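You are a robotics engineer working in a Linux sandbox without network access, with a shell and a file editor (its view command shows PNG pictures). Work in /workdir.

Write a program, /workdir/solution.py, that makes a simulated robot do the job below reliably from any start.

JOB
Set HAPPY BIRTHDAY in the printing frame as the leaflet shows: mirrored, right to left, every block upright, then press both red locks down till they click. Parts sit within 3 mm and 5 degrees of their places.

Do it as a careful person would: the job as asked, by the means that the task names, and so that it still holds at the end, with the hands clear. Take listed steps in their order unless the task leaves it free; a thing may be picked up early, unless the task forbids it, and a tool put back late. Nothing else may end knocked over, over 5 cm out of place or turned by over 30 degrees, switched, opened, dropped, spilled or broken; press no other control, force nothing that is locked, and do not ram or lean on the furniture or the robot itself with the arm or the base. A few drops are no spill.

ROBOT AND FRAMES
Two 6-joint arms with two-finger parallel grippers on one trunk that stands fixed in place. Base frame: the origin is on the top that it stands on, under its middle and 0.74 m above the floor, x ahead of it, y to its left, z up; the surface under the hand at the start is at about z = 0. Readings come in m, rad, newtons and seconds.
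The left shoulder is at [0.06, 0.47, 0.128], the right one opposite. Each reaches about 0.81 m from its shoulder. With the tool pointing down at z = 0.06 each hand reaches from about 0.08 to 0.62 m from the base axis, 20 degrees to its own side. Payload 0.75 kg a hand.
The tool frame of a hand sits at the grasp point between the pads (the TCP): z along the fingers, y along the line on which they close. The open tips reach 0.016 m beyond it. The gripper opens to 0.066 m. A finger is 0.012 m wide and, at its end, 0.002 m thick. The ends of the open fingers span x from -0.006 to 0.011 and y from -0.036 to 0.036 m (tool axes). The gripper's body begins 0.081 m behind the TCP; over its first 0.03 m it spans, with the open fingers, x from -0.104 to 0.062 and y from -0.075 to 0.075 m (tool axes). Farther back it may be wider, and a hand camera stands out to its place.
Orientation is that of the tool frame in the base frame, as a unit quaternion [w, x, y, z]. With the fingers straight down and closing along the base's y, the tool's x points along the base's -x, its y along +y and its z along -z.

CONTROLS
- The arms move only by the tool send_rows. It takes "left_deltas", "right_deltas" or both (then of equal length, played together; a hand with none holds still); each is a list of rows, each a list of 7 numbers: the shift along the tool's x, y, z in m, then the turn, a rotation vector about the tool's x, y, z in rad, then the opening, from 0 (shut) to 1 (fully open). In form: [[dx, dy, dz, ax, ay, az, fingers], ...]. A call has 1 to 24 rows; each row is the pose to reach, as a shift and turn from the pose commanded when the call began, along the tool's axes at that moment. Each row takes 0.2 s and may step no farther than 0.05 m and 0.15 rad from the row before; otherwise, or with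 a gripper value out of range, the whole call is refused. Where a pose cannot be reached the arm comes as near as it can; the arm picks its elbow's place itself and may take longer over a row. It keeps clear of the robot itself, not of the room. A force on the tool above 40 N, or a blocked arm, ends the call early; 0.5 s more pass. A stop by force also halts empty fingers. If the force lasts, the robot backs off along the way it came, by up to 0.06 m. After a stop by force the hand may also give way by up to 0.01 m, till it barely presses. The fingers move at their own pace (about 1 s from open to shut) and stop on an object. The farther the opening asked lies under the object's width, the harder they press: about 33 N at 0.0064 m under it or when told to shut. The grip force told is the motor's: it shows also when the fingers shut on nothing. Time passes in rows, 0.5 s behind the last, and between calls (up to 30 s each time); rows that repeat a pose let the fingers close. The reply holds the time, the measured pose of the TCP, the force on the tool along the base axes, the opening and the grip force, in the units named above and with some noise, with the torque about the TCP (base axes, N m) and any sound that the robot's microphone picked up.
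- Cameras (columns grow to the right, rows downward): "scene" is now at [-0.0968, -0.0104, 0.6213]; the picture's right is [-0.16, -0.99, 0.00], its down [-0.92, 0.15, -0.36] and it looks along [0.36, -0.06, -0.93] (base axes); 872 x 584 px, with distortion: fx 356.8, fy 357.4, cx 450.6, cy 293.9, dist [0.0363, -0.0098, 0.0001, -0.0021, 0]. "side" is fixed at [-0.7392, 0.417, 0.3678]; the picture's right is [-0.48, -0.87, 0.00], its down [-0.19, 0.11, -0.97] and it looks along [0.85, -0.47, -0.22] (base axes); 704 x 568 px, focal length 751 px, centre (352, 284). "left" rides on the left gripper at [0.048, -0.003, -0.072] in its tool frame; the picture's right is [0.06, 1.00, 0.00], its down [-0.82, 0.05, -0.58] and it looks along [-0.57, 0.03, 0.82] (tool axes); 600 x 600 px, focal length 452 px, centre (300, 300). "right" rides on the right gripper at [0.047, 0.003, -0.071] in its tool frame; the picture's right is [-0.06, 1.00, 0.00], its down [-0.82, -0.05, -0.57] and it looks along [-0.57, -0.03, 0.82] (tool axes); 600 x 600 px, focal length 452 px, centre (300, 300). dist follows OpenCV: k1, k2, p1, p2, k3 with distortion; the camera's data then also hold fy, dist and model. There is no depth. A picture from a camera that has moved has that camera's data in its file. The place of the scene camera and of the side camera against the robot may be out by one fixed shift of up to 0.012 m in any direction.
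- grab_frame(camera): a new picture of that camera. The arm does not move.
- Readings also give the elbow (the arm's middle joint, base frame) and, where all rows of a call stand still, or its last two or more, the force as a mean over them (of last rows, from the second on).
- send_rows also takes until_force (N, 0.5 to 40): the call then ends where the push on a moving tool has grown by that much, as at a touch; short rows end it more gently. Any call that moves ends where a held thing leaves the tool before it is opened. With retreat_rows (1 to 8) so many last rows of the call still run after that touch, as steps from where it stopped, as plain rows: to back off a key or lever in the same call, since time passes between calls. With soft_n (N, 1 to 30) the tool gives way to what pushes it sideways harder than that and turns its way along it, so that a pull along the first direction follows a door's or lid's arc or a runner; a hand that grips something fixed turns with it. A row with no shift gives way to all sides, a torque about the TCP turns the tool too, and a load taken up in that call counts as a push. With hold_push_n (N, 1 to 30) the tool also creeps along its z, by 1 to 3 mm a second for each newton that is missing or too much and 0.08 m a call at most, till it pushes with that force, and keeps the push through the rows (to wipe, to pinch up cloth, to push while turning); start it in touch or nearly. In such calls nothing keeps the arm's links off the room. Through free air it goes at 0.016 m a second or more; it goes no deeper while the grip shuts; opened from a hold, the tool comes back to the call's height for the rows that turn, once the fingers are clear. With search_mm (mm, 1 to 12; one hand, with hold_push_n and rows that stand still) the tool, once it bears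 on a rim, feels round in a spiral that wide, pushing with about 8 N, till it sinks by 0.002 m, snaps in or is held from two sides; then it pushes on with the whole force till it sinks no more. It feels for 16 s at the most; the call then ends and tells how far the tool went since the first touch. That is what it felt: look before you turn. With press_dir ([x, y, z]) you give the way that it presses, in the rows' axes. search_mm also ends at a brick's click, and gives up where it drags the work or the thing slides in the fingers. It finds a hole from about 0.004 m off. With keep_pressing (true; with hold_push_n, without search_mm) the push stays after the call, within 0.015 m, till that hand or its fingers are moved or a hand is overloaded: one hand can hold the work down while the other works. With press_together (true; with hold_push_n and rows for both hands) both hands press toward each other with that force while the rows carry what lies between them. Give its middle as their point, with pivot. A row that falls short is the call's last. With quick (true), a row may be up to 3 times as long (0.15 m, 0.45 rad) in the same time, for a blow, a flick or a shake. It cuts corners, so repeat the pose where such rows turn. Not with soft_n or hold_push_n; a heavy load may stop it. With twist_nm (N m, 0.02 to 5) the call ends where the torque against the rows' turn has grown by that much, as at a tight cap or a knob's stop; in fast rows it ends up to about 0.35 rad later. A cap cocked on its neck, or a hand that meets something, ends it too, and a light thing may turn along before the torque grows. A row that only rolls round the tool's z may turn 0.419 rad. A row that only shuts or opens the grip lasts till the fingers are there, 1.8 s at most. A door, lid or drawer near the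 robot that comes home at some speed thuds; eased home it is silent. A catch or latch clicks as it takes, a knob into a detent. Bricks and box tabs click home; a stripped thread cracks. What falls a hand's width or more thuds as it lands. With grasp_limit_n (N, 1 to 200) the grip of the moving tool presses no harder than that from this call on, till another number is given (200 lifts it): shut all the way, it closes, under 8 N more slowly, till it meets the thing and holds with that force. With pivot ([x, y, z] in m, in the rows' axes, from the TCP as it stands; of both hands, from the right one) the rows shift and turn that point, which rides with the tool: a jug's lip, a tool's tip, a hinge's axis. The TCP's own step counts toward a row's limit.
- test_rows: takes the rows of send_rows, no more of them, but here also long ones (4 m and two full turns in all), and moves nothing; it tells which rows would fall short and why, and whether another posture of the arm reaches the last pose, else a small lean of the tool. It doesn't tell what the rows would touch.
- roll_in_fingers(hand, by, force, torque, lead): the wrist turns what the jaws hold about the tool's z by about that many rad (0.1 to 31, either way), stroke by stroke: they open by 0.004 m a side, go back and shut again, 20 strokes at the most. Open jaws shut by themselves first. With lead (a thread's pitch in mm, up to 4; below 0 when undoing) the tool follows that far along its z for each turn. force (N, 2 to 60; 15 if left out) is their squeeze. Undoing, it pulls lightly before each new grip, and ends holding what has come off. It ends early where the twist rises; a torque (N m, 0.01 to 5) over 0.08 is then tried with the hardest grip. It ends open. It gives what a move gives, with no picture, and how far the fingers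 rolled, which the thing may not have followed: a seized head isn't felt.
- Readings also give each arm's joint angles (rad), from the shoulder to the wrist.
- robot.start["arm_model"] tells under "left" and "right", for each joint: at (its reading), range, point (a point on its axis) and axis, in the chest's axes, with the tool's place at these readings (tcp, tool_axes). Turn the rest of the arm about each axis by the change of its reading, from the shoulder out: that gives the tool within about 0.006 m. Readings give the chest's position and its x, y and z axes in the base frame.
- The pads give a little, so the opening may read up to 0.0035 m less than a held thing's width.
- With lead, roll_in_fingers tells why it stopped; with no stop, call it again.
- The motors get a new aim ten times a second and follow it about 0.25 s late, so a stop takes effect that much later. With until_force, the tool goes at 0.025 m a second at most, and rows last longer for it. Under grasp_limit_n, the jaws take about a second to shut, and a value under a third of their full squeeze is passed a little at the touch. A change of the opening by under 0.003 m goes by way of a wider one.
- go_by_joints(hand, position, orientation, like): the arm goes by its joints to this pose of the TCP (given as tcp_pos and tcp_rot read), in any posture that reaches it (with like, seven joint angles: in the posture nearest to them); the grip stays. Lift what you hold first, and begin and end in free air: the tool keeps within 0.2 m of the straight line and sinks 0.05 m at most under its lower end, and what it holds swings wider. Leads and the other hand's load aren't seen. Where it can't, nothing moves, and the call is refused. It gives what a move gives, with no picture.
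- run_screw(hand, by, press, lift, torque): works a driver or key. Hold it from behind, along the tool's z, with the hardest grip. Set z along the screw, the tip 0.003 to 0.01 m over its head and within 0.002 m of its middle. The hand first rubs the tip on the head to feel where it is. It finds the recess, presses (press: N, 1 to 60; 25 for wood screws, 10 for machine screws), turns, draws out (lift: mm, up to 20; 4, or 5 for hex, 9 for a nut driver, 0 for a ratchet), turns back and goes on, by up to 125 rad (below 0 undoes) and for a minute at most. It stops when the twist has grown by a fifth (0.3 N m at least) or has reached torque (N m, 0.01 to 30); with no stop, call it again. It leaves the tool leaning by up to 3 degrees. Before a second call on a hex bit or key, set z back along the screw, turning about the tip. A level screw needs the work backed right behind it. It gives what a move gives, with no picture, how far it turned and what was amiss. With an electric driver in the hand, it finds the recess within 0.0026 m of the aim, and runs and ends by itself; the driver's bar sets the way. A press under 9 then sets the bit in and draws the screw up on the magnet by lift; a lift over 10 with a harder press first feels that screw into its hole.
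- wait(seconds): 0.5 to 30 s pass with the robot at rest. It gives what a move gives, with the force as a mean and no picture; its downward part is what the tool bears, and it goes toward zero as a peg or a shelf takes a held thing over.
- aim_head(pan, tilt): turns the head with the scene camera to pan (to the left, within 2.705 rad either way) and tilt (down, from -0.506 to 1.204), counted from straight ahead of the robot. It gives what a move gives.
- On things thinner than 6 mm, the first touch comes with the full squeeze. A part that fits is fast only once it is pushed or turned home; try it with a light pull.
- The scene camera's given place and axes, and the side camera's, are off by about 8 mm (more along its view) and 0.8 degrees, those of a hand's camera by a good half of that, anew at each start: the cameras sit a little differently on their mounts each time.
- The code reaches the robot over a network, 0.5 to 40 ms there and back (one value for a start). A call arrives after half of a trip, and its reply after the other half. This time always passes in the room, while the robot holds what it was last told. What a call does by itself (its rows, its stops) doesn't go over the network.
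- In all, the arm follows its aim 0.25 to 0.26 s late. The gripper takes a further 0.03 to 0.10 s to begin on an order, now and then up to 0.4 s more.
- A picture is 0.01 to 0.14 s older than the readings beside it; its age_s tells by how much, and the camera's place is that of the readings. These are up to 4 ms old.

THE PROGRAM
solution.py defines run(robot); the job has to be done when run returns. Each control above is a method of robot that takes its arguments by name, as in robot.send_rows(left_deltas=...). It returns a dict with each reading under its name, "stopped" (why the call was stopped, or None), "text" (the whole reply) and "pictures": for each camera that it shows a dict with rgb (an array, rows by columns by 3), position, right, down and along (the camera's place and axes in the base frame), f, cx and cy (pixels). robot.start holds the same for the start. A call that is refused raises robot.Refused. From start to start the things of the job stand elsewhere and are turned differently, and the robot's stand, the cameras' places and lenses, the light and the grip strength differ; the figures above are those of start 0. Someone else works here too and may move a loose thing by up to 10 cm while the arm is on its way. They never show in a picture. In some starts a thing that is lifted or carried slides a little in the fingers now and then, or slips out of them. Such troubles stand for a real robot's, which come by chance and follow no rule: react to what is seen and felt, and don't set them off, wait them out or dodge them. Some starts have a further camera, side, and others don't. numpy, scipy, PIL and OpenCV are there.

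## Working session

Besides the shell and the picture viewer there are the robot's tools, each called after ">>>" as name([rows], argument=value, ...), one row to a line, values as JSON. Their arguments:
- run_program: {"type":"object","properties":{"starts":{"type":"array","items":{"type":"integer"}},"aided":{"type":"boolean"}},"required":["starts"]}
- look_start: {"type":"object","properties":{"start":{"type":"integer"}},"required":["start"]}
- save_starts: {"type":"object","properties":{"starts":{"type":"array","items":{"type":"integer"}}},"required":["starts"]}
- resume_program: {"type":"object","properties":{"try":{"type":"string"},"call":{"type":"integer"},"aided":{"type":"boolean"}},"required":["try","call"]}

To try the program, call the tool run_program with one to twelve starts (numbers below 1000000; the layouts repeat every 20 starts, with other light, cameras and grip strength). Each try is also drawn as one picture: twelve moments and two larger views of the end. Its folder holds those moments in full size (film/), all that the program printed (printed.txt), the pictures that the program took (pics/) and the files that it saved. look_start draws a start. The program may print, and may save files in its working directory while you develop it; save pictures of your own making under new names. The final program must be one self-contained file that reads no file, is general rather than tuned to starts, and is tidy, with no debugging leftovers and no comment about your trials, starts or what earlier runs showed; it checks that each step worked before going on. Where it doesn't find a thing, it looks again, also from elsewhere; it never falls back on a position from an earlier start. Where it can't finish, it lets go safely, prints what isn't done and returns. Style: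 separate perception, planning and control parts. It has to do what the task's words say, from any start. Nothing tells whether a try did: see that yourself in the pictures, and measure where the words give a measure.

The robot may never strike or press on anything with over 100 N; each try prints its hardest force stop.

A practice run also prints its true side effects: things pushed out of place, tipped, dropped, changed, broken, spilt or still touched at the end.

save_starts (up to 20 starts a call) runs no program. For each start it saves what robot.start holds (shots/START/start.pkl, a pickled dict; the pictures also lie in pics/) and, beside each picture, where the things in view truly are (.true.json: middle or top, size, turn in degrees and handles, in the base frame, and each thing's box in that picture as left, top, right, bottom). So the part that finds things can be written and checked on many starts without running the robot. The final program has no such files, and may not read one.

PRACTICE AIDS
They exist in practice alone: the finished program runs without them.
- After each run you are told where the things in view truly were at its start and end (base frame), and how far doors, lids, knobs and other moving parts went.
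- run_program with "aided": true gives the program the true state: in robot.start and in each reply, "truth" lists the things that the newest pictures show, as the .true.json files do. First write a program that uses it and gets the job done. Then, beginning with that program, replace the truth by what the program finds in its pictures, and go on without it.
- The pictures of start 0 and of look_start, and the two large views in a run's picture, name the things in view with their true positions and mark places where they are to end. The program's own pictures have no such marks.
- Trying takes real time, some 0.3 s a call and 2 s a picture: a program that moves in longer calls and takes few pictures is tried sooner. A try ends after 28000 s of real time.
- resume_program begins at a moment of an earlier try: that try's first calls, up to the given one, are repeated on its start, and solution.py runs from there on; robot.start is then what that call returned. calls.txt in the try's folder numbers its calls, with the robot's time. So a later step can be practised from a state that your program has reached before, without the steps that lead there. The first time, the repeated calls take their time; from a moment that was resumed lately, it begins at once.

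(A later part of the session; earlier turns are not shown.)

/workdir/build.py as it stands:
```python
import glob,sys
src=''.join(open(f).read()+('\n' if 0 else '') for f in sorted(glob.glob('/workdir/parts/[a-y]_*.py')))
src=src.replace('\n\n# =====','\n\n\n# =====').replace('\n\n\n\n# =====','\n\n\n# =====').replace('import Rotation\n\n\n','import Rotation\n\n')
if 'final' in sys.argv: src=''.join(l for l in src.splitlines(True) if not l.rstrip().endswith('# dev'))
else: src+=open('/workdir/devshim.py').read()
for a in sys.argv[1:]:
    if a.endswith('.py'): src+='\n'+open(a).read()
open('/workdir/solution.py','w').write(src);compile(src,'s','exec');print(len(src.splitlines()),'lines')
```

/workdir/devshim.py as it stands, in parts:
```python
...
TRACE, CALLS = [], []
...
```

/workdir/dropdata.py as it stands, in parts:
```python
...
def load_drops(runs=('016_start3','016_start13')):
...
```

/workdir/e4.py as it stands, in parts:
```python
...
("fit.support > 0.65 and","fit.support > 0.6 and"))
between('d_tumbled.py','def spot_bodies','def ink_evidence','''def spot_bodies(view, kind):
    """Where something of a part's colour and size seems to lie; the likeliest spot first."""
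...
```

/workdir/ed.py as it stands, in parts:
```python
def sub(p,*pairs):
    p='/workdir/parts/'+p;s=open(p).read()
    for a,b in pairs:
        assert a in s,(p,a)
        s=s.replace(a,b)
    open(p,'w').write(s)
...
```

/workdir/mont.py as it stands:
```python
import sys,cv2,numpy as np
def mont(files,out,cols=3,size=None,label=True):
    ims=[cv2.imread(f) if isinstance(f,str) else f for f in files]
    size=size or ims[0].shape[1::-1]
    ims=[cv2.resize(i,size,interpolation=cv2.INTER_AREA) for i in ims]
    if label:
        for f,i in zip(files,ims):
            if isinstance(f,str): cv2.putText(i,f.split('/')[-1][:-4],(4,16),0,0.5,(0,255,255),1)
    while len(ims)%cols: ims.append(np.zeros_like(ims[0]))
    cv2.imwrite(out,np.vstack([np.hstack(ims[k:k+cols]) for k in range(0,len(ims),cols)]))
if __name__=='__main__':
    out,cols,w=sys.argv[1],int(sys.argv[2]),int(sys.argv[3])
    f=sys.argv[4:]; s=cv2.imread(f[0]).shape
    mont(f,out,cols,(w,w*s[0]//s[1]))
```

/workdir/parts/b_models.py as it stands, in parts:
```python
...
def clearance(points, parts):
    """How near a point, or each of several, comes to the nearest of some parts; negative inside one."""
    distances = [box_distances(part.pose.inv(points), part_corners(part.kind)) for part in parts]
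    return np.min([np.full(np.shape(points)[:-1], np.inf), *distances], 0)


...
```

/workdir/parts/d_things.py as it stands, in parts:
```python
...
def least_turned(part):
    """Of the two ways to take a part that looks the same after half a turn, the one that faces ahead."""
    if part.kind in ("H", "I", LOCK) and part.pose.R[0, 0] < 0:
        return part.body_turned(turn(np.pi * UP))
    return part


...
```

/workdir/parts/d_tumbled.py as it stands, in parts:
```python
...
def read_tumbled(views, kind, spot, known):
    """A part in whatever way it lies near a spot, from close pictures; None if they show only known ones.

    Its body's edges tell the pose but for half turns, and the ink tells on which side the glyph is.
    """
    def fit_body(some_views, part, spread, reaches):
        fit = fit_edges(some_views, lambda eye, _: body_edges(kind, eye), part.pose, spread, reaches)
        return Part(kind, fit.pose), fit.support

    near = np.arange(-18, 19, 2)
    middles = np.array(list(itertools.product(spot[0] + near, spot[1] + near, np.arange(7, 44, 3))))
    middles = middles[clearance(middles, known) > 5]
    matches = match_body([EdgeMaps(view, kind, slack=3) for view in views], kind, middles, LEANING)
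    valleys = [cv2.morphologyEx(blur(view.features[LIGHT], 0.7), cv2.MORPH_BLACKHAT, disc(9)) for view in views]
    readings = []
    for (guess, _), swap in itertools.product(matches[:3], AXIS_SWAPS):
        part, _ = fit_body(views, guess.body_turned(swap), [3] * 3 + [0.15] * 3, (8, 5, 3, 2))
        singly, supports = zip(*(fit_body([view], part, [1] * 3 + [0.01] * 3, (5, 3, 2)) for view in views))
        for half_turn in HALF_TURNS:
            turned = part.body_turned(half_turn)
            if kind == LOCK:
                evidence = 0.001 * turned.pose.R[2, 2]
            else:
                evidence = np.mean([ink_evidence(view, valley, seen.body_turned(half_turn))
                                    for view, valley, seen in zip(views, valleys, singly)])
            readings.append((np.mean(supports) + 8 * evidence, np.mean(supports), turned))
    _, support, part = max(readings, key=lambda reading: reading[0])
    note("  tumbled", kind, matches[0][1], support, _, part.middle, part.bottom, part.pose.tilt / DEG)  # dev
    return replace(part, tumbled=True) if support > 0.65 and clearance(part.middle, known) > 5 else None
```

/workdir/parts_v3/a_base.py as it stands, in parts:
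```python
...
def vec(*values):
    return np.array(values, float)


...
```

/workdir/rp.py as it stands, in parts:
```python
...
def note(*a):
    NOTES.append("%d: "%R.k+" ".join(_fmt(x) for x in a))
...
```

```bash
cd /workdir && cat parts/f_plan.py devshim.py x2.py ed.py st.py dropdata.py
```

```text
# ======================================================================================================
# Planning
# ======================================================================================================

GRIP_HEIGHT = 10.5  # of the fingers' ends over a part's foot: they stay clear of the frame when it is set
CARRY_HEIGHT = 41.0  # of a carried part's foot: over all that stands on the trays and in the frame
WRIST_LENGTH = 195.0  # from the wrist to the TCP
EASY_REACH, FULL_REACH = 565.0, 592.0  # from the shoulder to the wrist
GRIPPER_BODY = np.array([(x, y, z) for x in np.linspace(-104, 62, 12) for y in np.linspace(-75, 75, 11)
                         for z in (-81, -111) if min(abs(x), abs(y)) < 40])
TILTS = vec(-32, -16, 0, 16, 32, 46) * DEG  # at which a part can be taken or put down; above 0 the camera dips
MOST_DROP = 18 * DEG  # by which a part may still have to tip when it is let go


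@dataclass(eq=False)
class Slot:
    """A place in the frame, and the part that has been set there; both in the frame's axes."""
    kind: str
    row: int
    place: Pose
    part: Part = None
    pressed: bool = False
    steps: int = 0  # that have been taken for its sake

    def __str__(self):
        return f"{self.kind} in the {('far', 'near')[self.row]} row"

    def holds(self, part):
        """Whether a part, in the frame's axes, sits well here."""
        across, along, up = part.pose.p - self.place.p
        askew = np.linalg.norm(rotvec_of(part.pose.R))
        if self.kind == LOCK:
            return abs(across) < 2 and abs(along) < 2.5 and up < LOCK_TRAVEL + 2.5 and askew < 10 * DEG
        return abs(across) < 1.5 and -2 < along < 2.8 and up < 3 and askew < 4 * DEG


def on_frame(part, frame, margin=0.0):
    return (abs(frame.inv(part.middle)[:2]) < vec(*FRAME_HALF) + margin).all()


def lay_out():
    """The slots in the order of the leaflet: the far row, the near row, then the locks."""
    blocks, locks = [], []
    for row, kinds in enumerate(ROWS):
        end = -CHANNEL_HALF[1]
        for kind in kinds:
            blocks.append(Slot(kind, row, Pose.at(ROW_X[row], end + WIDTHS[kind] / 2, FRAME_FLOOR)))
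            end += WIDTHS[kind]
        locks.append(Slot(LOCK, row, Pose.at(ROW_X[row], (end + CHANNEL_HALF[1]) / 2 + 0.3, FRAME_FLOOR)))
    return blocks + locks


# ---- where to look from ------------------------------------------------------------------------------

def hand_down(x, y, z, heading):
    """A tool pose with the fingers pointing down and the camera toward a heading."""
    return Pose.at(x, y, z, heading) @ Pose(np.diag([1.0, -1.0, -1.0]), np.zeros(3))


def backed(tool, distance):
    return tool @ Pose.at(z=-distance)


def rest_pose(sign):
    return hand_down(190, sign * 330, 190, sign * 90 * DEG)


def viewpoint(spot, height, heading, slope=0.5):
    """A tool pose at some height from which the camera has a spot in plain sight between the fingers."""
    back = slope * (height + 71 - spot[2]) - 47
    x, y = spot[:2] + back * vec(np.cos(heading), np.sin(heading))
    return hand_down(np.clip(x, 120 if abs(y) < 160 else 20, 250), np.clip(y, -340, 340), height, heading)


def close_viewpoints(spot, heading):
    """Tool poses for a close look at a spot: from the left, from nearly straight above and from the right."""
    return [viewpoint(spot, 100, heading + aslant * DEG, slope) for aslant, slope in ((-40, 0.55), (0, 0.2), (40, 0.55))]


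def calibration_pose(frame, sign, number):
    """A tool pose over the frame; any four in a row differ enough to tell the joints' errors apart."""
    x, y, z, yaw = ((0, 45, 150, 0), (25, -30, 95, 14), (-25, 5, 70, -14), (15, 75, 80, -8))[number % 4]
    middle = Pose.at(np.clip(frame.p[0], 145, 215), frame.p[1], 12 * (number // 4), np.clip(frame.yaw, -0.3, 0.3))
    return middle @ hand_down(x, sign * y, z, sign * (90 + yaw) * DEG)


def search_spots(scene):
    """Spots that cover all that is wood-coloured in the scene picture, bar the frame's yellow mark."""
    grid = plan_grid((10, 300), (-380, 380), 12, 1.0)
    wood, red, yellow, light = (scene.sample(blur(scene.features[k], 1), grid)[0] for k in (WOOD, RED, YELLOW, LIGHT))
    bar = cv2.dilate(((yellow > 0.15) & (yellow > 1.3 * red)).astype(np.uint8), disc(5)) > 0
    spots = []
    for points in blobs((wood > 0.07) & (light > 4.8) & ~bar, grid, 200, np.inf):
        centred = points - points.mean(0)
        along = centred @ np.linalg.svd(centred, full_matrices=False)[2][0]
        spots += [band.mean(0) for band in np.array_split(points[np.argsort(along)], int(np.ptp(along) // 100) + 1)]
    return spots


def sweep_spots():
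    """Spots that cover all of the table that the hands work on."""
    return [vec(x, y, 12) for k, y in enumerate(range(300, -301, -120)) for x in (40, 120, 200, 280)[::(-1) ** k]]


# ---- how to take a part ------------------------------------------------------------------------------

def strain(body, tool):
    """How awkward a tool pose is for an arm; infinite if it is out of reach or too near to something."""
    shoulder, housing = body.chain.points[1], tool(GRIPPER_BODY)
    outward = tool(vec(0, 0, -WRIST_LENGTH)) - shoulder
    reach = np.linalg.norm(outward)
    twist = abs(wrap(np.arctan2(tool.R[0, 1], -tool.R[1, 1]) - np.arctan2(-outward[1], -outward[0])))
    from_shoulder = np.linalg.norm(housing[:, :2] - shoulder[:2], axis=1).min()
    from_trunk = np.linalg.norm(housing[:, :2], axis=1).min()
    if reach > FULL_REACH or twist > 155 * DEG or min(from_shoulder, from_trunk + 39) < 62 or housing[:, 2].min() < 33:
        return np.inf
    toward_leaflet = (housing[:, 0] - 0.3 * housing[:, 2] - 290).max()
    crowding = max(0, reach - EASY_REACH) / 10 + max(0, 85 - from_shoulder) / 10 + max(0, toward_leaflet) / 10
    return crowding + reach / 1000 + (twist / (90 * DEG)) ** 2 + 3 * np.arccos(min(-tool.R[2, 2], 1.0))


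@lru_cache
def finger_points(opening):
    """Points all over the lower parts of both fingers, in the tool's axes."""
    rise, share, thick, side = np.array(list(itertools.product(range(0, 29, 4), (0, 0.5, 1), (0, 0.5, 1), (1, -1)))).T
    x = (-4.7 - 0.36 * rise) * (1 - share) + (5.3 + 0.2 * rise) * share
    return PAD_END + np.c_[x, side * (opening / 2 + thick * (2 + 0.44 * rise)), -rise]


@dataclass
class Surroundings:
    """What the fingers must keep clear of."""
    frame: Pose
    parts: list

    def room(self, tool, opening, floor):
        points = tool(finger_points(opening))
        near = [part for part in self.parts if np.linalg.norm(part.middle - tool.p) < 90]
        over_frame = box_distances(self.frame.inv(points), FRAME_BOX) + 2
        return np.min([points[:, 2] - floor, over_frame, clearance(points, near)])

    def opening_for(self, tool, width, floor):
        """The opening that leaves the most room round a part of some width, and that room."""
        shut = self.room(tool, width, floor) + 1.5
        room, opening = max((min(self.room(tool, width + 2 * side, floor), shut, side, 4.5), width + 2 * side)
                            for side in (7.0, 4.5, 3.2, 2.2))
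        return opening, room


@dataclass
class Plan:
    """How an arm takes a part, and where it puts that down first if it can't go straight into its slot."""
    arm: object
    held: Pose  # the part in the tool's axes
    width: float
    opening: float
    cost: float
    detour: Pose = None


def held_for_setting(kind, sign, lean):
    """The grip across a part's depth, with the camera toward its own arm and the wrist leaning that way.

    On a narrow part the pads sit to the left, so that they don't reach over the neighbour on the right.
    """
    aside = np.clip(11 - WIDTHS[kind] / 2, 0, 3.5)
    pads = hand_down(0, aside, GRIP_HEIGHT + 5 * abs(np.sin(lean)), sign * 90 * DEG)
    return (pads @ Pose.from_step(vec(0, 0, 0, 0, -lean, 0)) @ Pose.at(*-PAD_END)).inv


def setting_plans(arm, part, slot, around):
    """The ways to take a part so that it can go straight into a slot."""
    width, place = 2 * half_size(part.kind)[0], around.frame @ slot.place
    for lean in vec(0, 4, 8, 12, 16, 20, -6, -12) * DEG:
        held = held_for_setting(part.kind, arm.sign, lean)
        tool = part.pose @ held.inv
        if -tool.R[2, 2] > np.cos(TILTS[-1]):
            opening, room = around.opening_for(tool, width, part.bottom)
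            cost = strain(arm.body, tool) + strain(arm.body, place.shifted(33 * UP) @ held.inv)
            if room > 1.2 and cost < 9:
                yield Plan(arm, held, width, opening, cost + max(0, 3 - room))


def disorder(part, frame):
    """How much turning a part still needs before it can be set."""
    upright = part.pose.R[2, 2]
    if upright < 0.7:
        return 60 - 30 * upright
    return 4 * abs(wrap(part.pose.yaw - frame.yaw, np.pi if part.kind in ("H", "I", LOCK) else 2 * np.pi))


def ways_down(arm, load, spot, frame):
    """The ways to put a held part down on a spot: the cost, and the part's pose as it is let go."""
    for face in (*load.pose.R.T, *-load.pose.R.T):
        needed = np.arctan2(face[0], face[2])  # the tilt that brings this face to the bottom
        tilt = np.clip(needed, TILTS[0], TILTS[-1])
        if abs(face[1]) > 0.5 or abs(needed - tilt) > MOST_DROP:
            continue
        for heading in arm.heading + np.arange(-120, 121, 15) * DEG:
            part = load.turned_to(hand_down(0, 0, 0, heading).R @ turn(vec(0, -tilt, 0)) @ load.pose.R)
            part = part.within(Pose.at(*(spot - np.r_[part.middle[:2], part.bottom])))
            resting, drop = squared_up(part.pose.R)
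            cost = strain(arm.body, part.pose @ load.pose.inv) + 12 * drop + disorder(part.turned_to(resting), frame)
            yield cost, part.pose


def detour_plans(arm, part, spots, around):
    """The ways to take a part as it lies, and to put it down on a spot so that it is easier to set."""
    for axis, way, tilt, rise in itertools.product((0, 1), (1, -1), TILTS, (0, 3.5)):
        closing, width = way * part.pose.R[:, axis], 2 * half_size(part.kind)[axis]
        if abs(closing[2]) > 0.65:
            continue
        fingers = turn(-tilt * closing) @ unit(closing[2] * closing - UP)
        pads = Pose(np.c_[np.cross(closing, fingers), closing, fingers], part.pose(GRIP_HEIGHT * UP) + rise * UP)
        tool = pads @ Pose.at(*-PAD_END)
        opening, room = around.opening_for(tool, width, part.bottom)
        cost = strain(arm.body, tool) + max(0, 3 - room) + rise
        if room > 1.0 and cost < np.inf:
            load = part.within(tool.inv)
            for spot in spots:
                for further, pose in ways_down(arm, load, spot, around.frame):
                    yield Plan(arm, load.pose, width, opening, cost + further, pose)


def free_spots(arm, vacated, others):
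    """The two of some vacated spots that have the most room and are handy for an arm."""
    def merit(spot):
        from_shoulder = np.linalg.norm((spot - arm.chain.points[1])[:2])
        return min(clearance(spot, others), 60) - abs(from_shoulder - 300) / 10

    ranked = sorted(vacated, key=merit, reverse=True)
    return ranked[:1] + [spot for spot in ranked if np.linalg.norm(spot - ranked[0]) > 30 and merit(spot) > 20][:1]


def best_plan(plans, part):
    """The cheapest plan that the arm's joints allow; None if there is none."""
    for plan in sorted(plans, key=lambda plan: plan.cost):
        poses = [pose @ plan.held.inv for pose in (part.pose, plan.detour) if pose]
        if plan.cost < np.inf and all(plan.arm.reaches(pose) for pose in poses):
            return plan
    return None



# ---- development only
import pickle as _pk, traceback as _tb
TRACE, CALLS = [], []
np.set_printoptions(precision=2, suppress=True, linewidth=250)
def degs(s): return np.r_[s[:3], s[3:] / DEG]
def _fmt(a):
    if isinstance(a, (float, np.floating)): return "%.2f" % a
    if isinstance(a, np.ndarray): return "[" + " ".join("%.1f" % x for x in a.ravel()) + "]"
    if isinstance(a, (list, tuple)): return "(" + " ".join(_fmt(x) for x in a) + ")"
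    return str(a)
NOTES = []
def note(*a):
    NOTES.append("%d: " % len(CALLS) + " ".join(_fmt(x) for x in a))
    if globals().get("ECHO"): print(NOTES[-1])
class Recorder:
    def __init__(s, robot): s._r = robot; s.start = robot.start; s.Refused = robot.Refused; s.count = 0
    def __getattr__(s, name):
        def call(**kw):
            try: r = getattr(s._r, name)(**kw)
            except s.Refused as e:
                CALLS.append((name, kw, dict(refused=str(e)))); raise
            s.count += 1
            keep = dict(r)
            if keep.get("pictures"): keep["pictures"] = {k: {**p, "rgb": cv2.imencode(".png", p["rgb"])[1]} for k, p in keep["pictures"].items()} if not globals().get("ECHO") else None
            CALLS.append((name, kw, keep)); return r
        return call
_run = run
def run(robot):
    try: _run(Recorder(robot))
    except Exception: _tb.print_exc(); print(_tb.format_exc()[-1500:])
    if not globals().get("ECHO"):
        _pk.dump(dict(start=dict(robot.start), calls=CALLS, trace=TRACE), open("rec.pkl", "wb")); open("notes.txt", "w").write("\n".join(NOTES) + "\n")
class Resumed:
    """replays the first calls of a recorded run, then goes on with the live robot"""
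    def __init__(s, live, run, upto):
        d = _pk.load(open("/workdir/runs/%s/rec.pkl" % run, "rb")); s.start = d["start"]; s.calls = d["calls"][:upto]; s.k = 0; s.live = live; s.Refused = live.Refused
    def __getattr__(s, name):
        def call(**kw):
            if s.k >= len(s.calls): return getattr(s.live, name)(**kw)
            n, k, r = s.calls[s.k]; s.k += 1
            assert n == name, ("diverged", s.k, n, name)
            if "refused" in r: raise s.Refused(r["refused"])
            r = dict(r)
            if r.get("pictures"): r["pictures"] = {c: {**p, "rgb": cv2.imdecode(p["rgb"], 1)} for c, p in r["pictures"].items()}
            return r
        return call
_run0 = run
def run(robot): _run0(Resumed(robot, "005_start0", 415))
class Done(Exception): pass
def _run(robot):
    job = Job(robot)
    place = job.place
    def place2(arm, slot, held):
        place(arm, slot, held)
        if slot is job.slots[-1]: raise Done
    job.place = place2
    try: job.work()
    except Done: pass
    arm = job.arms[0]; slot = job.slots[-1]
    arm.set_opening(0, grasp_limit_n=200)
    def at(z): return job.frames[arm] @ hand_down(slot.place.p[0], slot.place.p[1], z, arm.heading) @ Pose.at(*-PAD_END)
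    def log(tag):
        print(tag, (job.frames[arm].inv @ arm.tool @ Pose.at(*PAD_END)).p, arm.reading["left_force"], arm.reading.get("left_mean force"), arm.reading["stopped"], [k for k in arm.reading if "sound" in k or "hear" in k], arm.reading.get("sound"))
    arm.move(at(45)); arm.settle(at(45), (1, 1, 2)); log("hover"); arm.snap()
    arm.move(at(33), pace=CREEP); log("33"); arm.snap()
    print(arm.reading["text"])
    for k in range(14):
        try: arm.send([arm.commanded.shifted(-2.5 * UP)] * 3)
        except Setback as e: print(e); log("stop"); break
        log(k)
        if "click" in arm.reading["text"]: print(arm.reading["text"]); print(arm.reading.keys()); break
    arm.snap()
    arm.move(at(50), touching=True); arm.set_opening(34); arm.snap()
    arm.move(rest_pose(1))
def sub(p,*pairs):
    p='/workdir/parts/'+p;s=open(p).read()
    for a,b in pairs:
        assert a in s,(p,a)
        s=s.replace(a,b)
    open(p,'w').write(s)
def between(p,a,b,new):
    p='/workdir/parts/'+p;s=open(p).read();i=s.index(a);j=s.index(b,i) if b else len(s)
    open(p,'w').write(s[:i]+new+s[j:])
import sys,glob,re,numpy as np
np.set_printoptions(precision=2,suppress=True,linewidth=200)
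H,S,F,C,N,E=[],[],[],[],[],[]
for d in sum([sorted(glob.glob(f'runs/{a}*')) for a in sys.argv[1:]],[]):
    for l in open(d+'/notes.txt'):
        m=re.search(r'\[([-\d. ]+)\]',l);v=np.array(m.group(1).split(),float) if m else None;w=l.split()
        if w[1]=='held':
            H.append(np.r_[float(w[2]),v])
            if (abs(v)>[1,2,2.3,3,1.5,1.5]).any() or float(w[2])<.7:print(d,l.strip())
        elif w[1]=='SET':
            if v is not None:S.append(v)
            if v is None or (abs(v)>[1,1.7,3.5 if 'lock' in l else 1.7,2,2,3]).any():print(d,l.strip())
        elif w[1]=='frame':F.append([float(w[2]),float(w[3])])
        elif w[1]=='confirm':C.append(float(w[3]))
        elif w[1]=='settled':N.append(int(w[2]))
        elif w[1]=='entered':
            E.append(v)
            if v[2]>13.8:print(d,l.strip())
        elif w[1] in('SETBACK','STOPPED'):print(d,l.strip())
        elif w[1]=='PRESSED' and w[2]!='1':print(d,l.strip())
H,S,F,E=map(np.array,(H,S,F,E))
print('held',len(H),H.mean(0),H.std(0),H.min(0),H.max(0));print('set',S.mean(0),S.std(0));print('frame',np.percentile(F,[0,1,5,50],axis=0).T,'confirm',np.percentile(C,[0,1,5,50]));print('settle',np.bincount(N),'entered',E.mean(0),E.std(0),E.min(0))
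exec(open('/workdir/dev.py').read())
def load_drops(runs=('016_start3','016_start13')):
    out=[]
    for run in runs:
        rec=pickle.load(open(f'/workdir/runs/{run}/rec.pkl','rb'))
        for e in pickle.load(open(f'/workdir/runs/{run}/drops.pkl','rb')):
            vs=[]
            for c,TR,Tp,MR,Mp,w,o in e['views']:
                p=dict(list(rec['calls'][c-1][2]['pictures'].values())[0]);p['rgb']=cv2.imdecode(p['rgb'],1)
                T=Pose(TR,Tp);v=View(p,T@Pose(MR,Mp),w).behind([T(s) for s in finger_solids(o)],grow=6);vs.append(v)
            e['V']=vs;e['run']=run;e['frame']=Pose(*e['frame']);e['known']=[Part(k,Pose(R,p)) for k,R,p in e['known']];out.append(e)
    return out
def crop(v,spot,half=45,size=200,im=None):
    c=v.project(spot);r=half*v.focal[0]/np.linalg.norm(spot-v.pose.p);s=size/2/r
    return cv2.warpAffine(bgr(v) if im is None else im,np.array([[s,0,size/2-s*c[0]],[0,s,size/2-s*c[1]]]),(size,size),flags=cv2.INTER_LINEAR)
```

```bash
cd /workdir && cat dev.py | head -60 && python3 - <<'E'
from ed import *
sub('d_tumbled.py',("    return replace(part, tumbled=True) if support > 0.65 and clearance(part.middle, known) > 5 else None",
"    if support < 0.65 or clearance(part.middle, known) < 5:\n        return None\n    return replace(least_turned(part), tumbled=True)"))
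E
python3 build.py; cat x5.py
```

```text
import pickle,glob,json,time,sys,os
for f in sorted(glob.glob('/workdir/parts/[a-y]_*.py'))+['/workdir/devshim.py']:exec(compile(open(f).read(),f,'exec'))
ECHO=True
from mont import mont
def bgr(v,g=1.):return np.clip(v.rgb[...,::-1]*g,0,255).astype(np.uint8).copy()
def dots(im,v,P,c=(0,255,0),r=1):
    for p in v.project(P):cv2.circle(im,tuple(np.round(np.clip(p,-9999,9999)*16).astype(int)),int(16*r),c,-1,cv2.LINE_AA,4)
class End(BaseException):pass
class Replay:
    class Refused(Exception):pass
    def __init__(s,run,stop=10**9):
        d=pickle.load(open(glob.glob(f'/workdir/runs/{run}/rec.pkl')[0],'rb'));s.start=d['start'];s.calls=d['calls'];s.k=0;s.stop=stop
    def __getattr__(s,name):
        def call(**kw):
            if s.k>=min(len(s.calls),s.stop):raise End
            n,k,r=s.calls[s.k]
            if n!=name or k.get('camera')!=kw.get('camera'):print('replay diverged at',s.k,n,name);raise End
            s.k+=1
            if 'refused' in r:raise s.Refused(r['refused'])
            r=dict(r)
            if r.get('pictures'):r['pictures']={c:{**p,'rgb':cv2.imdecode(p['rgb'],1)} for c,p in r['pictures'].items()}
            return r
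        return call
def pic(run,call):
    d=pickle.load(open(f'/workdir/runs/{run}/rec.pkl','rb'))
    out=[]
    for c in np.atleast_1d(call):
        p=list(d['calls'][c-1][2]['pictures'].values())[0];out.append(cv2.imdecode(p['rgb'],1)[...,::-1].copy())
    return out
1924 lines
def _run(robot):
    job = Job(robot); job.prepare()
    rng = np.random.RandomState(int(abs(job.frame.p[0] * 1000)) % 1000)
    for slot in job.slots[:3]: job.fill(slot)
    log = []
    F = lambda x, y: job.frame(vec(x, y, 0))
    order = [("R", 1, None), ("P", 1, None), ("Y", 1, None), ("P", 1, lambda: F(-15, -75)), ("lock", 1, lambda: F(20, -125)), ("H", 1, lambda: F(20, -45)),
             ("I", 0, None), ("B", 0, None), ("T", 0, lambda: F(-10, 60)), ("D", 0, lambda: F(110, 30)), ("candles", 0, None), ("Y", 0, lambda: F(-10, 140)), ("A", 0, lambda: F(15, 10)), ("E", 0, None)]
    for kind, side, where in order:
        try:
            c = [p for p in job.loose if p.kind == kind and p.pose.tilt < .1 and not getattr(p, "dropped", 0)]
            part = min(c, key=lambda p: p.middle[1] * (1 if side else -1))
            spot = part.middle * (1, 1, 0)
            plan = job.pick(part, job.slots[4]); arm = plan.arm
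            spot = where() if where else spot + rng.randn(3) * (4, 4, 0)
            load = arm.load.within(arm.tool)
            R = turn(rng.uniform(-.6, .6) * UP) @ turn(rng.uniform(.45, .6) * turn(rng.uniform(0, 6.3) * UP)[:, 0]) @ load.pose.R
            goal = load.turned_to(R); goal = goal.within(Pose.at(*(spot + 52 * UP - np.r_[goal.middle[:2], goal.bottom])))
            tool = goal.pose @ arm.load.pose.inv
            arm.move(arm.tool.shifted(20 * UP), Pose(arm.tool.R, tool.p), tool, give=30); arm.let_go(50)
            arm.move(arm.rise_to(90), give=30)
            arm.travel(viewpoint(spot, SURVEY_HEIGHT, arm.heading)); p = arm.snap(); views = [(robot.count, arm.tool, arm.body.mount, arm.white, arm.width)]
            name = {"candles": "candle"}.get(kind, "letter " + kind.lower())
            t = [x for x in CALLS[-1][2].get("truth", []) if x["name"].startswith(name)]
            t = min(t, key=lambda x: np.linalg.norm(np.array(x["centre"][:2]) * 1000 - spot[:2]), default=None)
            if t and np.linalg.norm(np.array(t["centre"][:2]) * 1000 - spot[:2]) < 70: spot = np.array(t["centre"]) * 1000
            else: t = None
            for aslant, back in ((-45, .55), (0, .15), (45, .55)):
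                h = arm.heading + aslant * DEG; d = back * (100 + 71 - 20) - 47
                x, y = spot[:2] + d * vec(np.cos(h), np.sin(h))
                arm.travel(hand_down(max(x, 120 if abs(y) < 160 else 20), np.clip(y, -340, 340), 100, h)); arm.snap()
                views.append((robot.count, arm.tool, arm.body.mount, arm.white, arm.width))
            print(kind, t and (t["centre"], t["tilt"]))
            log.append(dict(kind=kind, truth=t, spot=spot, side=arm.side, frame=(arm.frame.R, arm.frame.p), known=[(p.kind, p.pose.R, p.pose.p) for p in job.loose + job.set_parts],
                            views=[(c, T.R, T.p, M.R, M.p, w, o) for c, T, M, w, o in views]))
        except (Setback, ValueError) as e:
            print(kind, "skipped", e)
            try: job.free_hand()
            except Setback: pass
    _pk.dump(log, open("drops.pkl", "wb")); job.arm.park()
```

```bash
cd /workdir && cat > t47.py <<'E'
exec(open('dropdata.py').read())
D=load_drops()
rng=np.random.RandomState(0)
for i in (0,1,2,3,4,6,7,8,10,13,15,16,18,20,24):
    e=D[i];t0=time.time()
    p=read_tumbled(e['V'][1:],e['kind'],e['spot'],e['known'])
    print(i,e['kind'],e['truth'] and (np.array(e['truth']['centre'])*1000,e['truth']['tilt']),'%.1fs'%(time.time()-t0), p is None)
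print('false')
for i in (0,1,2,3,4,6,7,8,10,13):
    e=D[i]
    p=read_tumbled(e['V'][1:],e['kind'],e['spot'],e['known'])
    if p is None: continue
    q=read_tumbled(e['V'][1:],e['kind'],e['spot']+vec(10,10,0),e['known']+[p]);print(i,'-->',q is not None)
E
python3 t47.py 2>&1 | cut -c1-170
```

```text
0:   tumbled R 0.81 0.90 0.90 [94.0 -151.7 19.9] 8.10 178.91
0 R (array([  88., -150.,   20.]), 180) 5.6s False
0:   tumbled P 0.92 0.84 1.23 [90.7 -298.8 17.6] 7.90 89.73
1 P (array([  86., -298.,   18.]), 90) 5.7s False
0:   tumbled Y 0.87 0.86 1.12 [259.8 -180.5 20.0] 8.67 90.74
2 Y (array([ 254., -179.,   19.]), 90) 5.8s False
0:   tumbled P 0.86 0.73 0.96 [131.9 -48.5 24.0] 9.77 82.83
3 P (array([125., -47.,  22.]), 85) 5.6s False
0:   tumbled lock 0.75 1.00 1.00 [176.0 -124.0 9.2] 1.19 89.22
4 lock None 4.1s False
0:   tumbled I 0.89 0.77 1.03 [114.0 229.2 12.7] 5.92 86.69
6 I (array([118., 230.,  14.]), 90) 5.5s False
0:   tumbled B 0.84 0.82 1.04 [85.5 275.3 16.4] 6.13 89.28
7 B (array([ 88., 276.,  18.]), 90) 5.8s False
0:   tumbled T 0.89 0.83 1.79 [152.3 71.2 28.6] 16.88 1.28
8 T (array([158.,  72.,  29.]), 0) 5.5s False
0:   tumbled A 0.86 0.93 1.67 [172.2 4.1 25.1] 8.71 32.55
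10 A (array([178.,   5.,  24.]), 31) 5.9s False
0:   tumbled P 0.79 0.74 0.85 [30.9 -298.1 21.1] 8.47 89.87
13 P (array([  38., -300.,   21.]), 90) 5.7s False
0:   tumbled P 0.88 0.88 0.97 [153.4 -59.8 20.5] 6.92 112.67
15 P (array([160., -62.,  20.]), 114) 5.1s False
0:   tumbled lock 0.47 0.47 0.47 [234.6 -104.7 14.2] -0.25 88.44
16 lock None 3.6s True
0:   tumbled I 0.86 0.82 0.96 [101.1 250.1 13.0] 5.56 83.13
18 I (array([111., 254.,  14.]), 90) 5.1s False
0:   tumbled T 0.90 0.80 1.60 [123.9 52.1 22.0] 5.45 34.98
20 T (array([137.,  56.,  24.]), 29) 5.4s False
0:   tumbled A 0.88 0.76 1.76 [181.5 13.6 22.1] 4.69 32.42
24 A (array([194.,  19.,  24.]), 30) 5.8s False
false
0:   tumbled R 0.81 0.90 0.90 [94.0 -151.7 19.9] 8.10 178.91
0:   tumbled R 0.50 0.42 0.42 [94.6 -153.9 34.5] 19.78 158.76
0 --> False
0:   tumbled P 0.92 0.84 1.23 [90.7 -298.8 17.6] 7.90 89.73
0:   tumbled P 0.62 0.51 0.51 [92.2 -300.2 32.8] 17.49 163.66
1 --> False
0:   tumbled Y 0.87 0.86 1.12 [259.8 -180.5 20.0] 8.67 90.74
0:   tumbled Y 0.56 0.50 0.50 [268.3 -152.5 3.2] -13.51 150.38
2 --> False
0:   tumbled P 0.86 0.73 0.96 [131.9 -48.5 24.0] 9.77 82.83
0:   tumbled P 0.71 0.53 0.70 [129.1 -49.1 35.9] 17.20 68.60
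3 --> False
0:   tumbled lock 0.75 1.00 1.00 [176.0 -124.0 9.2] 1.19 89.22
0:   tumbled lock 0.61 0.54 0.54 [174.9 -124.9 22.7] 6.61 77.79
4 --> False
0:   tumbled I 0.89 0.77 1.03 [114.0 229.2 12.7] 5.92 86.69
0:   tumbled I 0.63 0.66 0.81 [113.1 231.6 21.5] 12.48 89.53
6 --> False
0:   tumbled B 0.84 0.82 1.04 [85.5 275.3 16.4] 6.13 89.28
0:   tumbled B 0.65 0.56 0.58 [101.9 300.0 42.2] 25.64 86.55
7 --> False
0:   tumbled T 0.89 0.83 1.79 [152.3 71.2 28.6] 16.88 1.28
0:   tumbled T 0.67 0.57 0.75 [156.1 76.6 12.5] -1.30 75.50
8 --> False
0:   tumbled A 0.86 0.93 1.67 [172.2 4.1 25.1] 8.71 32.55
0:   tumbled A 0.66 0.53 0.65 [181.5 2.4 38.2] 23.05 102.87
10 --> False
0:   tumbled P 0.79 0.74 0.85 [30.9 -298.1 21.1] 8.47 89.87
0:   tumbled P 0.53 0.43 0.43 [32.2 -302.3 36.6] 22.21 166.39
13 --> False
```

>>> run_program(starts=[25,26,27])

```text
start 25: the program ran to its end; ended at 508 s after 377 calls; force stops 0; side effects: none; picture: runs/018_start25/film.png
truly, at the start (base frame, m): printing frame middle [0.147, 0.011, 0.009], turned -89.0 degrees; candle ornament block middle [0.123, -0.24, 0.02], turned -90.0 degrees; letter h block middle [0.183, -0.18, 0.02], turned -88.0 degrees; letter a block middle [0.18, 0.235, 0.02], turned -93.0 degrees; letter p block middle [0.063, -0.18, 0.02], turned -94.0 degrees; letter p block middle [0.063, -0.3, 0.02], turned -86.0 degrees; letter y block middle [0.243, -0.24, 0.02], turned -88.0 degrees; candle ornament block middle [0.12, 0.295, 0.02], turned -90.0 degrees; letter b block middle [0.06, 0.295, 0.02], turned -86.0 degrees; letter i block middle [0.12, 0.235, 0.02], turned -89.0 degrees; letter r block middle [0.123, -0.18, 0.02], turned -84.0 degrees; letter t block middle [0.12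, 0.175, 0.02], turned -94.0 degrees; letter h block middle [0.183, -0.24, 0.02], turned -89.0 degrees; letter d block middle [0.18, 0.295, 0.02], turned -90.0 degrees; letter a block middle [0.063, -0.24, 0.02], turned -92.0 degrees; letter y block middle [0.06, 0.235, 0.02], turned -89.0 degrees
truly, at the end (base frame, m): printing frame middle [0.147, 0.011, 0.009], turned -89.0 degrees; candle ornament block middle [0.173, -0.063, 0.02], turned -89.0 degrees; letter h block middle [0.122, 0.005, 0.02], turned -89.0 degrees; letter a block middle [0.121, 0.049, 0.02], turned -89.0 degrees; letter p block middle [0.171, 0.024, 0.02], turned -89.0 degrees; letter p block middle [0.172, 0.005, 0.02], turned -89.0 degrees; letter y block middle [0.171, 0.044, 0.02], turned -89.0 degrees; candle ornament block middle [0.171, 0.069, 0.02], turned -89.0 degrees; letter b block middle [0.124, -0.068, 0.02], turned -89.0 degrees; letter i block middle [0.123, -0.052, 0.02], turned -89.0 degrees; letter r block middle [0.123, -0.035, 0.02], turned -89.0 degrees; letter t block middle [0.123, -0.015, 0.02], turned -89.0 degrees; letter h block middle [0.173, -0.038, 0.02], turned -89.0 degrees; letter d block middle [0.122, 0.026, 0.02], turned -89.0 degrees; letter a block middle [0.172, -0.016, 0.02], turned -89.0 degrees; letter y block middle [0.121, 0.071, 0.02], turned -89.0 degrees
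Both rows are set and locked.

start 26: the program ran to its end; ended at 578 s after 410 calls; force stops 0; side effects: none; picture: runs/018_start26/film.png
truly, at the start (base frame, m): printing frame middle [0.145, 0.014, 0.009], turned -92.0 degrees; candle ornament block middle [0.12, -0.235, 0.02], turned -90.0 degrees; letter h block middle [0.18, -0.175, 0.02], turned -88.0 degrees; letter a block middle [0.179, 0.238, 0.02], turned -94.0 degrees; letter p block middle [0.06, -0.175, 0.02], turned -94.0 degrees; letter p block middle [0.06, -0.295, 0.02], turned -87.0 degrees; letter y block middle [0.24, -0.235, 0.02], turned -88.0 degrees; candle ornament block middle [0.121, 0.299, 0.02], turned -91.0 degrees; letter b block middle [0.061, 0.3, 0.02], turned -87.0 degrees; letter i block middle [0.119, 0.239, 0.02], turned -91.0 degrees; letter r block middle [0.12, -0.175, 0.02], turned -84.0 degrees; letter t block middle [0.118, 0.179, 0.02], turned -95.0 degrees; letter h block middle [0.18, -0.235, 0.02], turned -89.0 degrees; letter d block middle [0.181, 0.298, 0.02], turned -91.0 degrees; letter a block middle [0.06, -0.235, 0.02], turned -92.0 degrees; letter y block middle [0.059, 0.24, 0.02], turned -90.0 degrees
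truly, at the end (base frame, m): printing frame middle [0.145, 0.014, 0.009], turned -92.0 degrees; candle ornament block middle [0.167, -0.061, 0.02], turned -92.0 degrees; letter h block middle [0.12, 0.009, 0.02], turned -92.0 degrees; letter a block middle [0.121, 0.053, 0.02], turned -92.0 degrees; letter p block middle [0.17, 0.025, 0.02], turned -92.0 degrees; letter p block middle [0.169, 0.006, 0.02], turned -92.0 degrees; letter y block middle [0.171, 0.046, 0.02], turned -92.0 degrees; candle ornament block middle [0.172, 0.071, 0.02], turned -92.0 degrees; letter b block middle [0.117, -0.064, 0.02], turned -92.0 degrees; letter i block middle [0.118, -0.047, 0.02], turned -92.0 degrees; letter r block middle [0.118, -0.031, 0.02], turned -92.0 degrees; letter t block middle [0.119, -0.011, 0.02], turned -92.0 degrees; letter h block middle [0.168, -0.037, 0.02], turned -92.0 degrees; letter d block middle [0.121, 0.031, 0.02], turned -92.0 degrees; letter a block middle [0.169, -0.015, 0.02], turned -92.0 degrees; letter y block middle [0.122, 0.075, 0.02], turned -92.0 degrees
Y in the near row: the Y no longer lies as it did
Both rows are set and locked.

start 27: the program ran to its end; ended at 533 s after 402 calls; force stops 0; side effects: none; picture: runs/018_start27/film.png
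truly, at the start (base frame, m): printing frame middle [0.178, -0.006, 0.009], turned -89.0 degrees; candle ornament block middle [0.119, -0.243, 0.02], turned -88.0 degrees; letter h block middle [0.177, -0.181, 0.02], turned -86.0 degrees; letter a block middle [0.18, 0.249, 0.02], turned -94.0 degrees; letter p block middle [0.057, -0.186, 0.02], turned -92.0 degrees; letter p block middle [0.062, -0.306, 0.02], turned -84.0 degrees; letter y block middle [0.239, -0.238, 0.02], turned -86.0 degrees; candle ornament block middle [0.121, 0.31, 0.02], turned -91.0 degrees; letter b block middle [0.061, 0.311, 0.02], turned -87.0 degrees; letter i block middle [0.12, 0.25, 0.02], turned -90.0 degrees; letter r block middle [0.117, -0.183, 0.02], turned -82.0 degrees; letter t block middle [0.119, 0.19, 0.02], turned -94.0 degrees; letter h block middle [0.179, -0.241, 0.02], turned -87.0 degrees; letter d block middle [0.181, 0.309, 0.02], turned -91.0 degrees; letter a block middle [0.059, -0.246, 0.02], turned -89.0 degrees; letter y block middle [0.06, 0.251, 0.02], turned -90.0 degrees
truly, at the end (base frame, m): printing frame middle [0.178, -0.006, 0.009], turned -89.0 degrees; candle ornament block middle [0.205, -0.08, 0.02], turned -89.0 degrees; letter h block middle [0.153, -0.012, 0.02], turned -89.0 degrees; letter a block middle [0.153, 0.031, 0.02], turned -89.0 degrees; letter p block middle [0.203, 0.006, 0.02], turned -89.0 degrees; letter p block middle [0.203, -0.013, 0.02], turned -89.0 degrees; letter y block middle [0.203, 0.027, 0.02], turned -89.0 degrees; candle ornament block middle [0.202, 0.052, 0.02], turned -89.0 degrees; letter b block middle [0.155, -0.085, 0.02], turned -89.0 degrees; letter i block middle [0.155, -0.069, 0.02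], turned -89.0 degrees; letter r block middle [0.154, -0.053, 0.02], turned -89.0 degrees; letter t block middle [0.154, -0.033, 0.02], turned -89.0 degrees; letter h block middle [0.204, -0.056, 0.02], turned -89.0 degrees; letter d block middle [0.153, 0.009, 0.02], turned -89.0 degrees; letter a block middle [0.204, -0.034, 0.02], turned -89.0 degrees; letter y block middle [0.152, 0.054, 0.02], turned -89.0 degrees
I in the near row: the I no longer lies as it did
Both rows are set and locked.
```

```bash
cd /workdir && python3 st.py 018 | tail -30
```

```text
runs/018_start25 143: SET Y in the far row [-0.1 2.6 -1.0 0.0 -0.1 0.0]
runs/018_start25 218: SET R in the near row [-0.4 1.9 -0.6 0.1 -0.2 -0.0]
runs/018_start25 257: SET H in the near row [-0.7 2.1 -0.8 0.2 0.1 0.0]
runs/018_start26 178:   entered [-0.1 5.6 14.4]
runs/018_start26 302: SETBACK Y in the near row the Y no longer lies as it did
runs/018_start27 191: SETBACK I in the near row the I no longer lies as it did
runs/018_start27 241: SET R in the near row [-0.6 2.4 -0.7 0.0 -0.1 0.2]
runs/018_start27 336: SET D in the near row [-0.9 -0.3 -1.9 -0.0 -0.2 0.1]
runs/018_start27 396: SET D in the near row [-0.9 -0.4 -1.9 -0.1 -0.2 0.4]
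held 102 [ 0.98  0.02 -0.04  0.37  0.05 -0.05  0.04] [0.03 0.07 0.37 0.55 0.54 0.14 0.13] [ 0.85 -0.2  -1.1  -1.2  -1.1  -0.5  -0.3 ] [1.  0.2 0.9 2.2 2.2 0.3 0.6]
set [-0.08  0.13 -0.21  0.02 -0.04  0.08] [0.27 0.57 0.77 0.2  0.13 0.18]
frame [[  0.78   0.82   0.89   0.97]
 [ 31.    39.09  51.45 134.5 ]] confirm [0.   0.87 0.96 1.  ]
settle [173  22  10   3   2] entered [-0.05  3.61 11.25] [0.31 1.89 0.78] [-0.8 -0.9  9.2]
```

View /workdir/runs/018_start25/film.png

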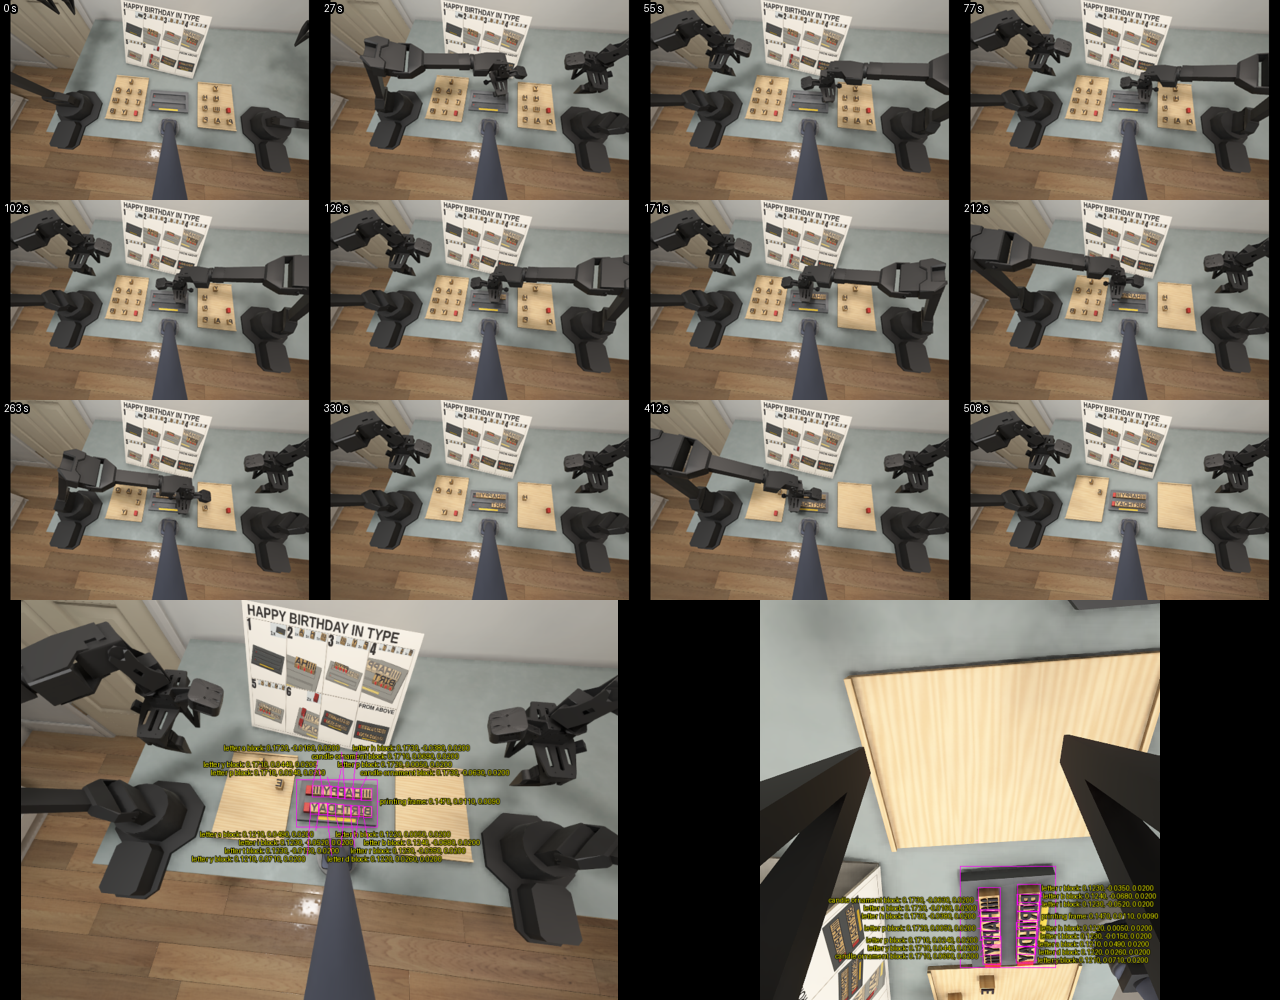

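```bash
cd /workdir && cat > x6.py <<'E'
class Injector:
    """opens the fingers in the middle of some calls that carry a part"""
    def __init__(s, robot, chance=.3):
        s._r = robot; s.start = robot.start; s.Refused = robot.Refused; s.chance = chance; s.due = None
        s.rng = np.random.RandomState(int(abs(robot.start["left_tcp_pos"][0] * 1e4) + abs(robot.start["right_tcp_pos"][1] * 1e4) * 7) + SEED)
    def __getattr__(s, name): return getattr(s._r, name)
    def send_rows(s, **kw):
        side = "left" if "left_deltas" in kw else "right"; key = side + "_deltas"; rows = kw[key]
        if "grasp_limit_n" in kw:
            s.due = s.rng.choice([0, 1, 1, 1, 2, 3]) if s.rng.rand() < s.chance else None
        elif rows[0][6] > 0: s.due = None
        elif s.due is not None:
            s.due -= 1
            if s.due < 0:
                s.due = None; k = s.rng.randint(max(1, len(rows) // 4), len(rows) + 1)
                w = min(1, (s.last[side + "_gripper_width"] + .008) / .066)
                r = s._r.send_rows(**{key: rows[:k]}); at = r[side + "_tcp_pos"]
                s._r.send_rows(**{key: [[0] * 6 + [w]] * 2}); s._r.send_rows(**{key: [[0, 0, -.004, 0, 0, 0, w]]})
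                r = dict(s._r.send_rows(**{key: [[0] * 6 + [0]]})); r["stopped"] = "what the hand held has left it"
                print("INJECT", len(CALLS), "row", k, "of", len(rows), np.round(at, 3), "width", r[side + "_gripper_width"]); note("INJECT", k, len(rows), np.array(at) * 1000)
                return r
        s.last = s._r.send_rows(**kw)
        return s.last
SEED = 0
_run0 = run
def run(robot): _run0(Injector(robot))
E
python3 build.py x6.py
```

```text
1951 lines
```

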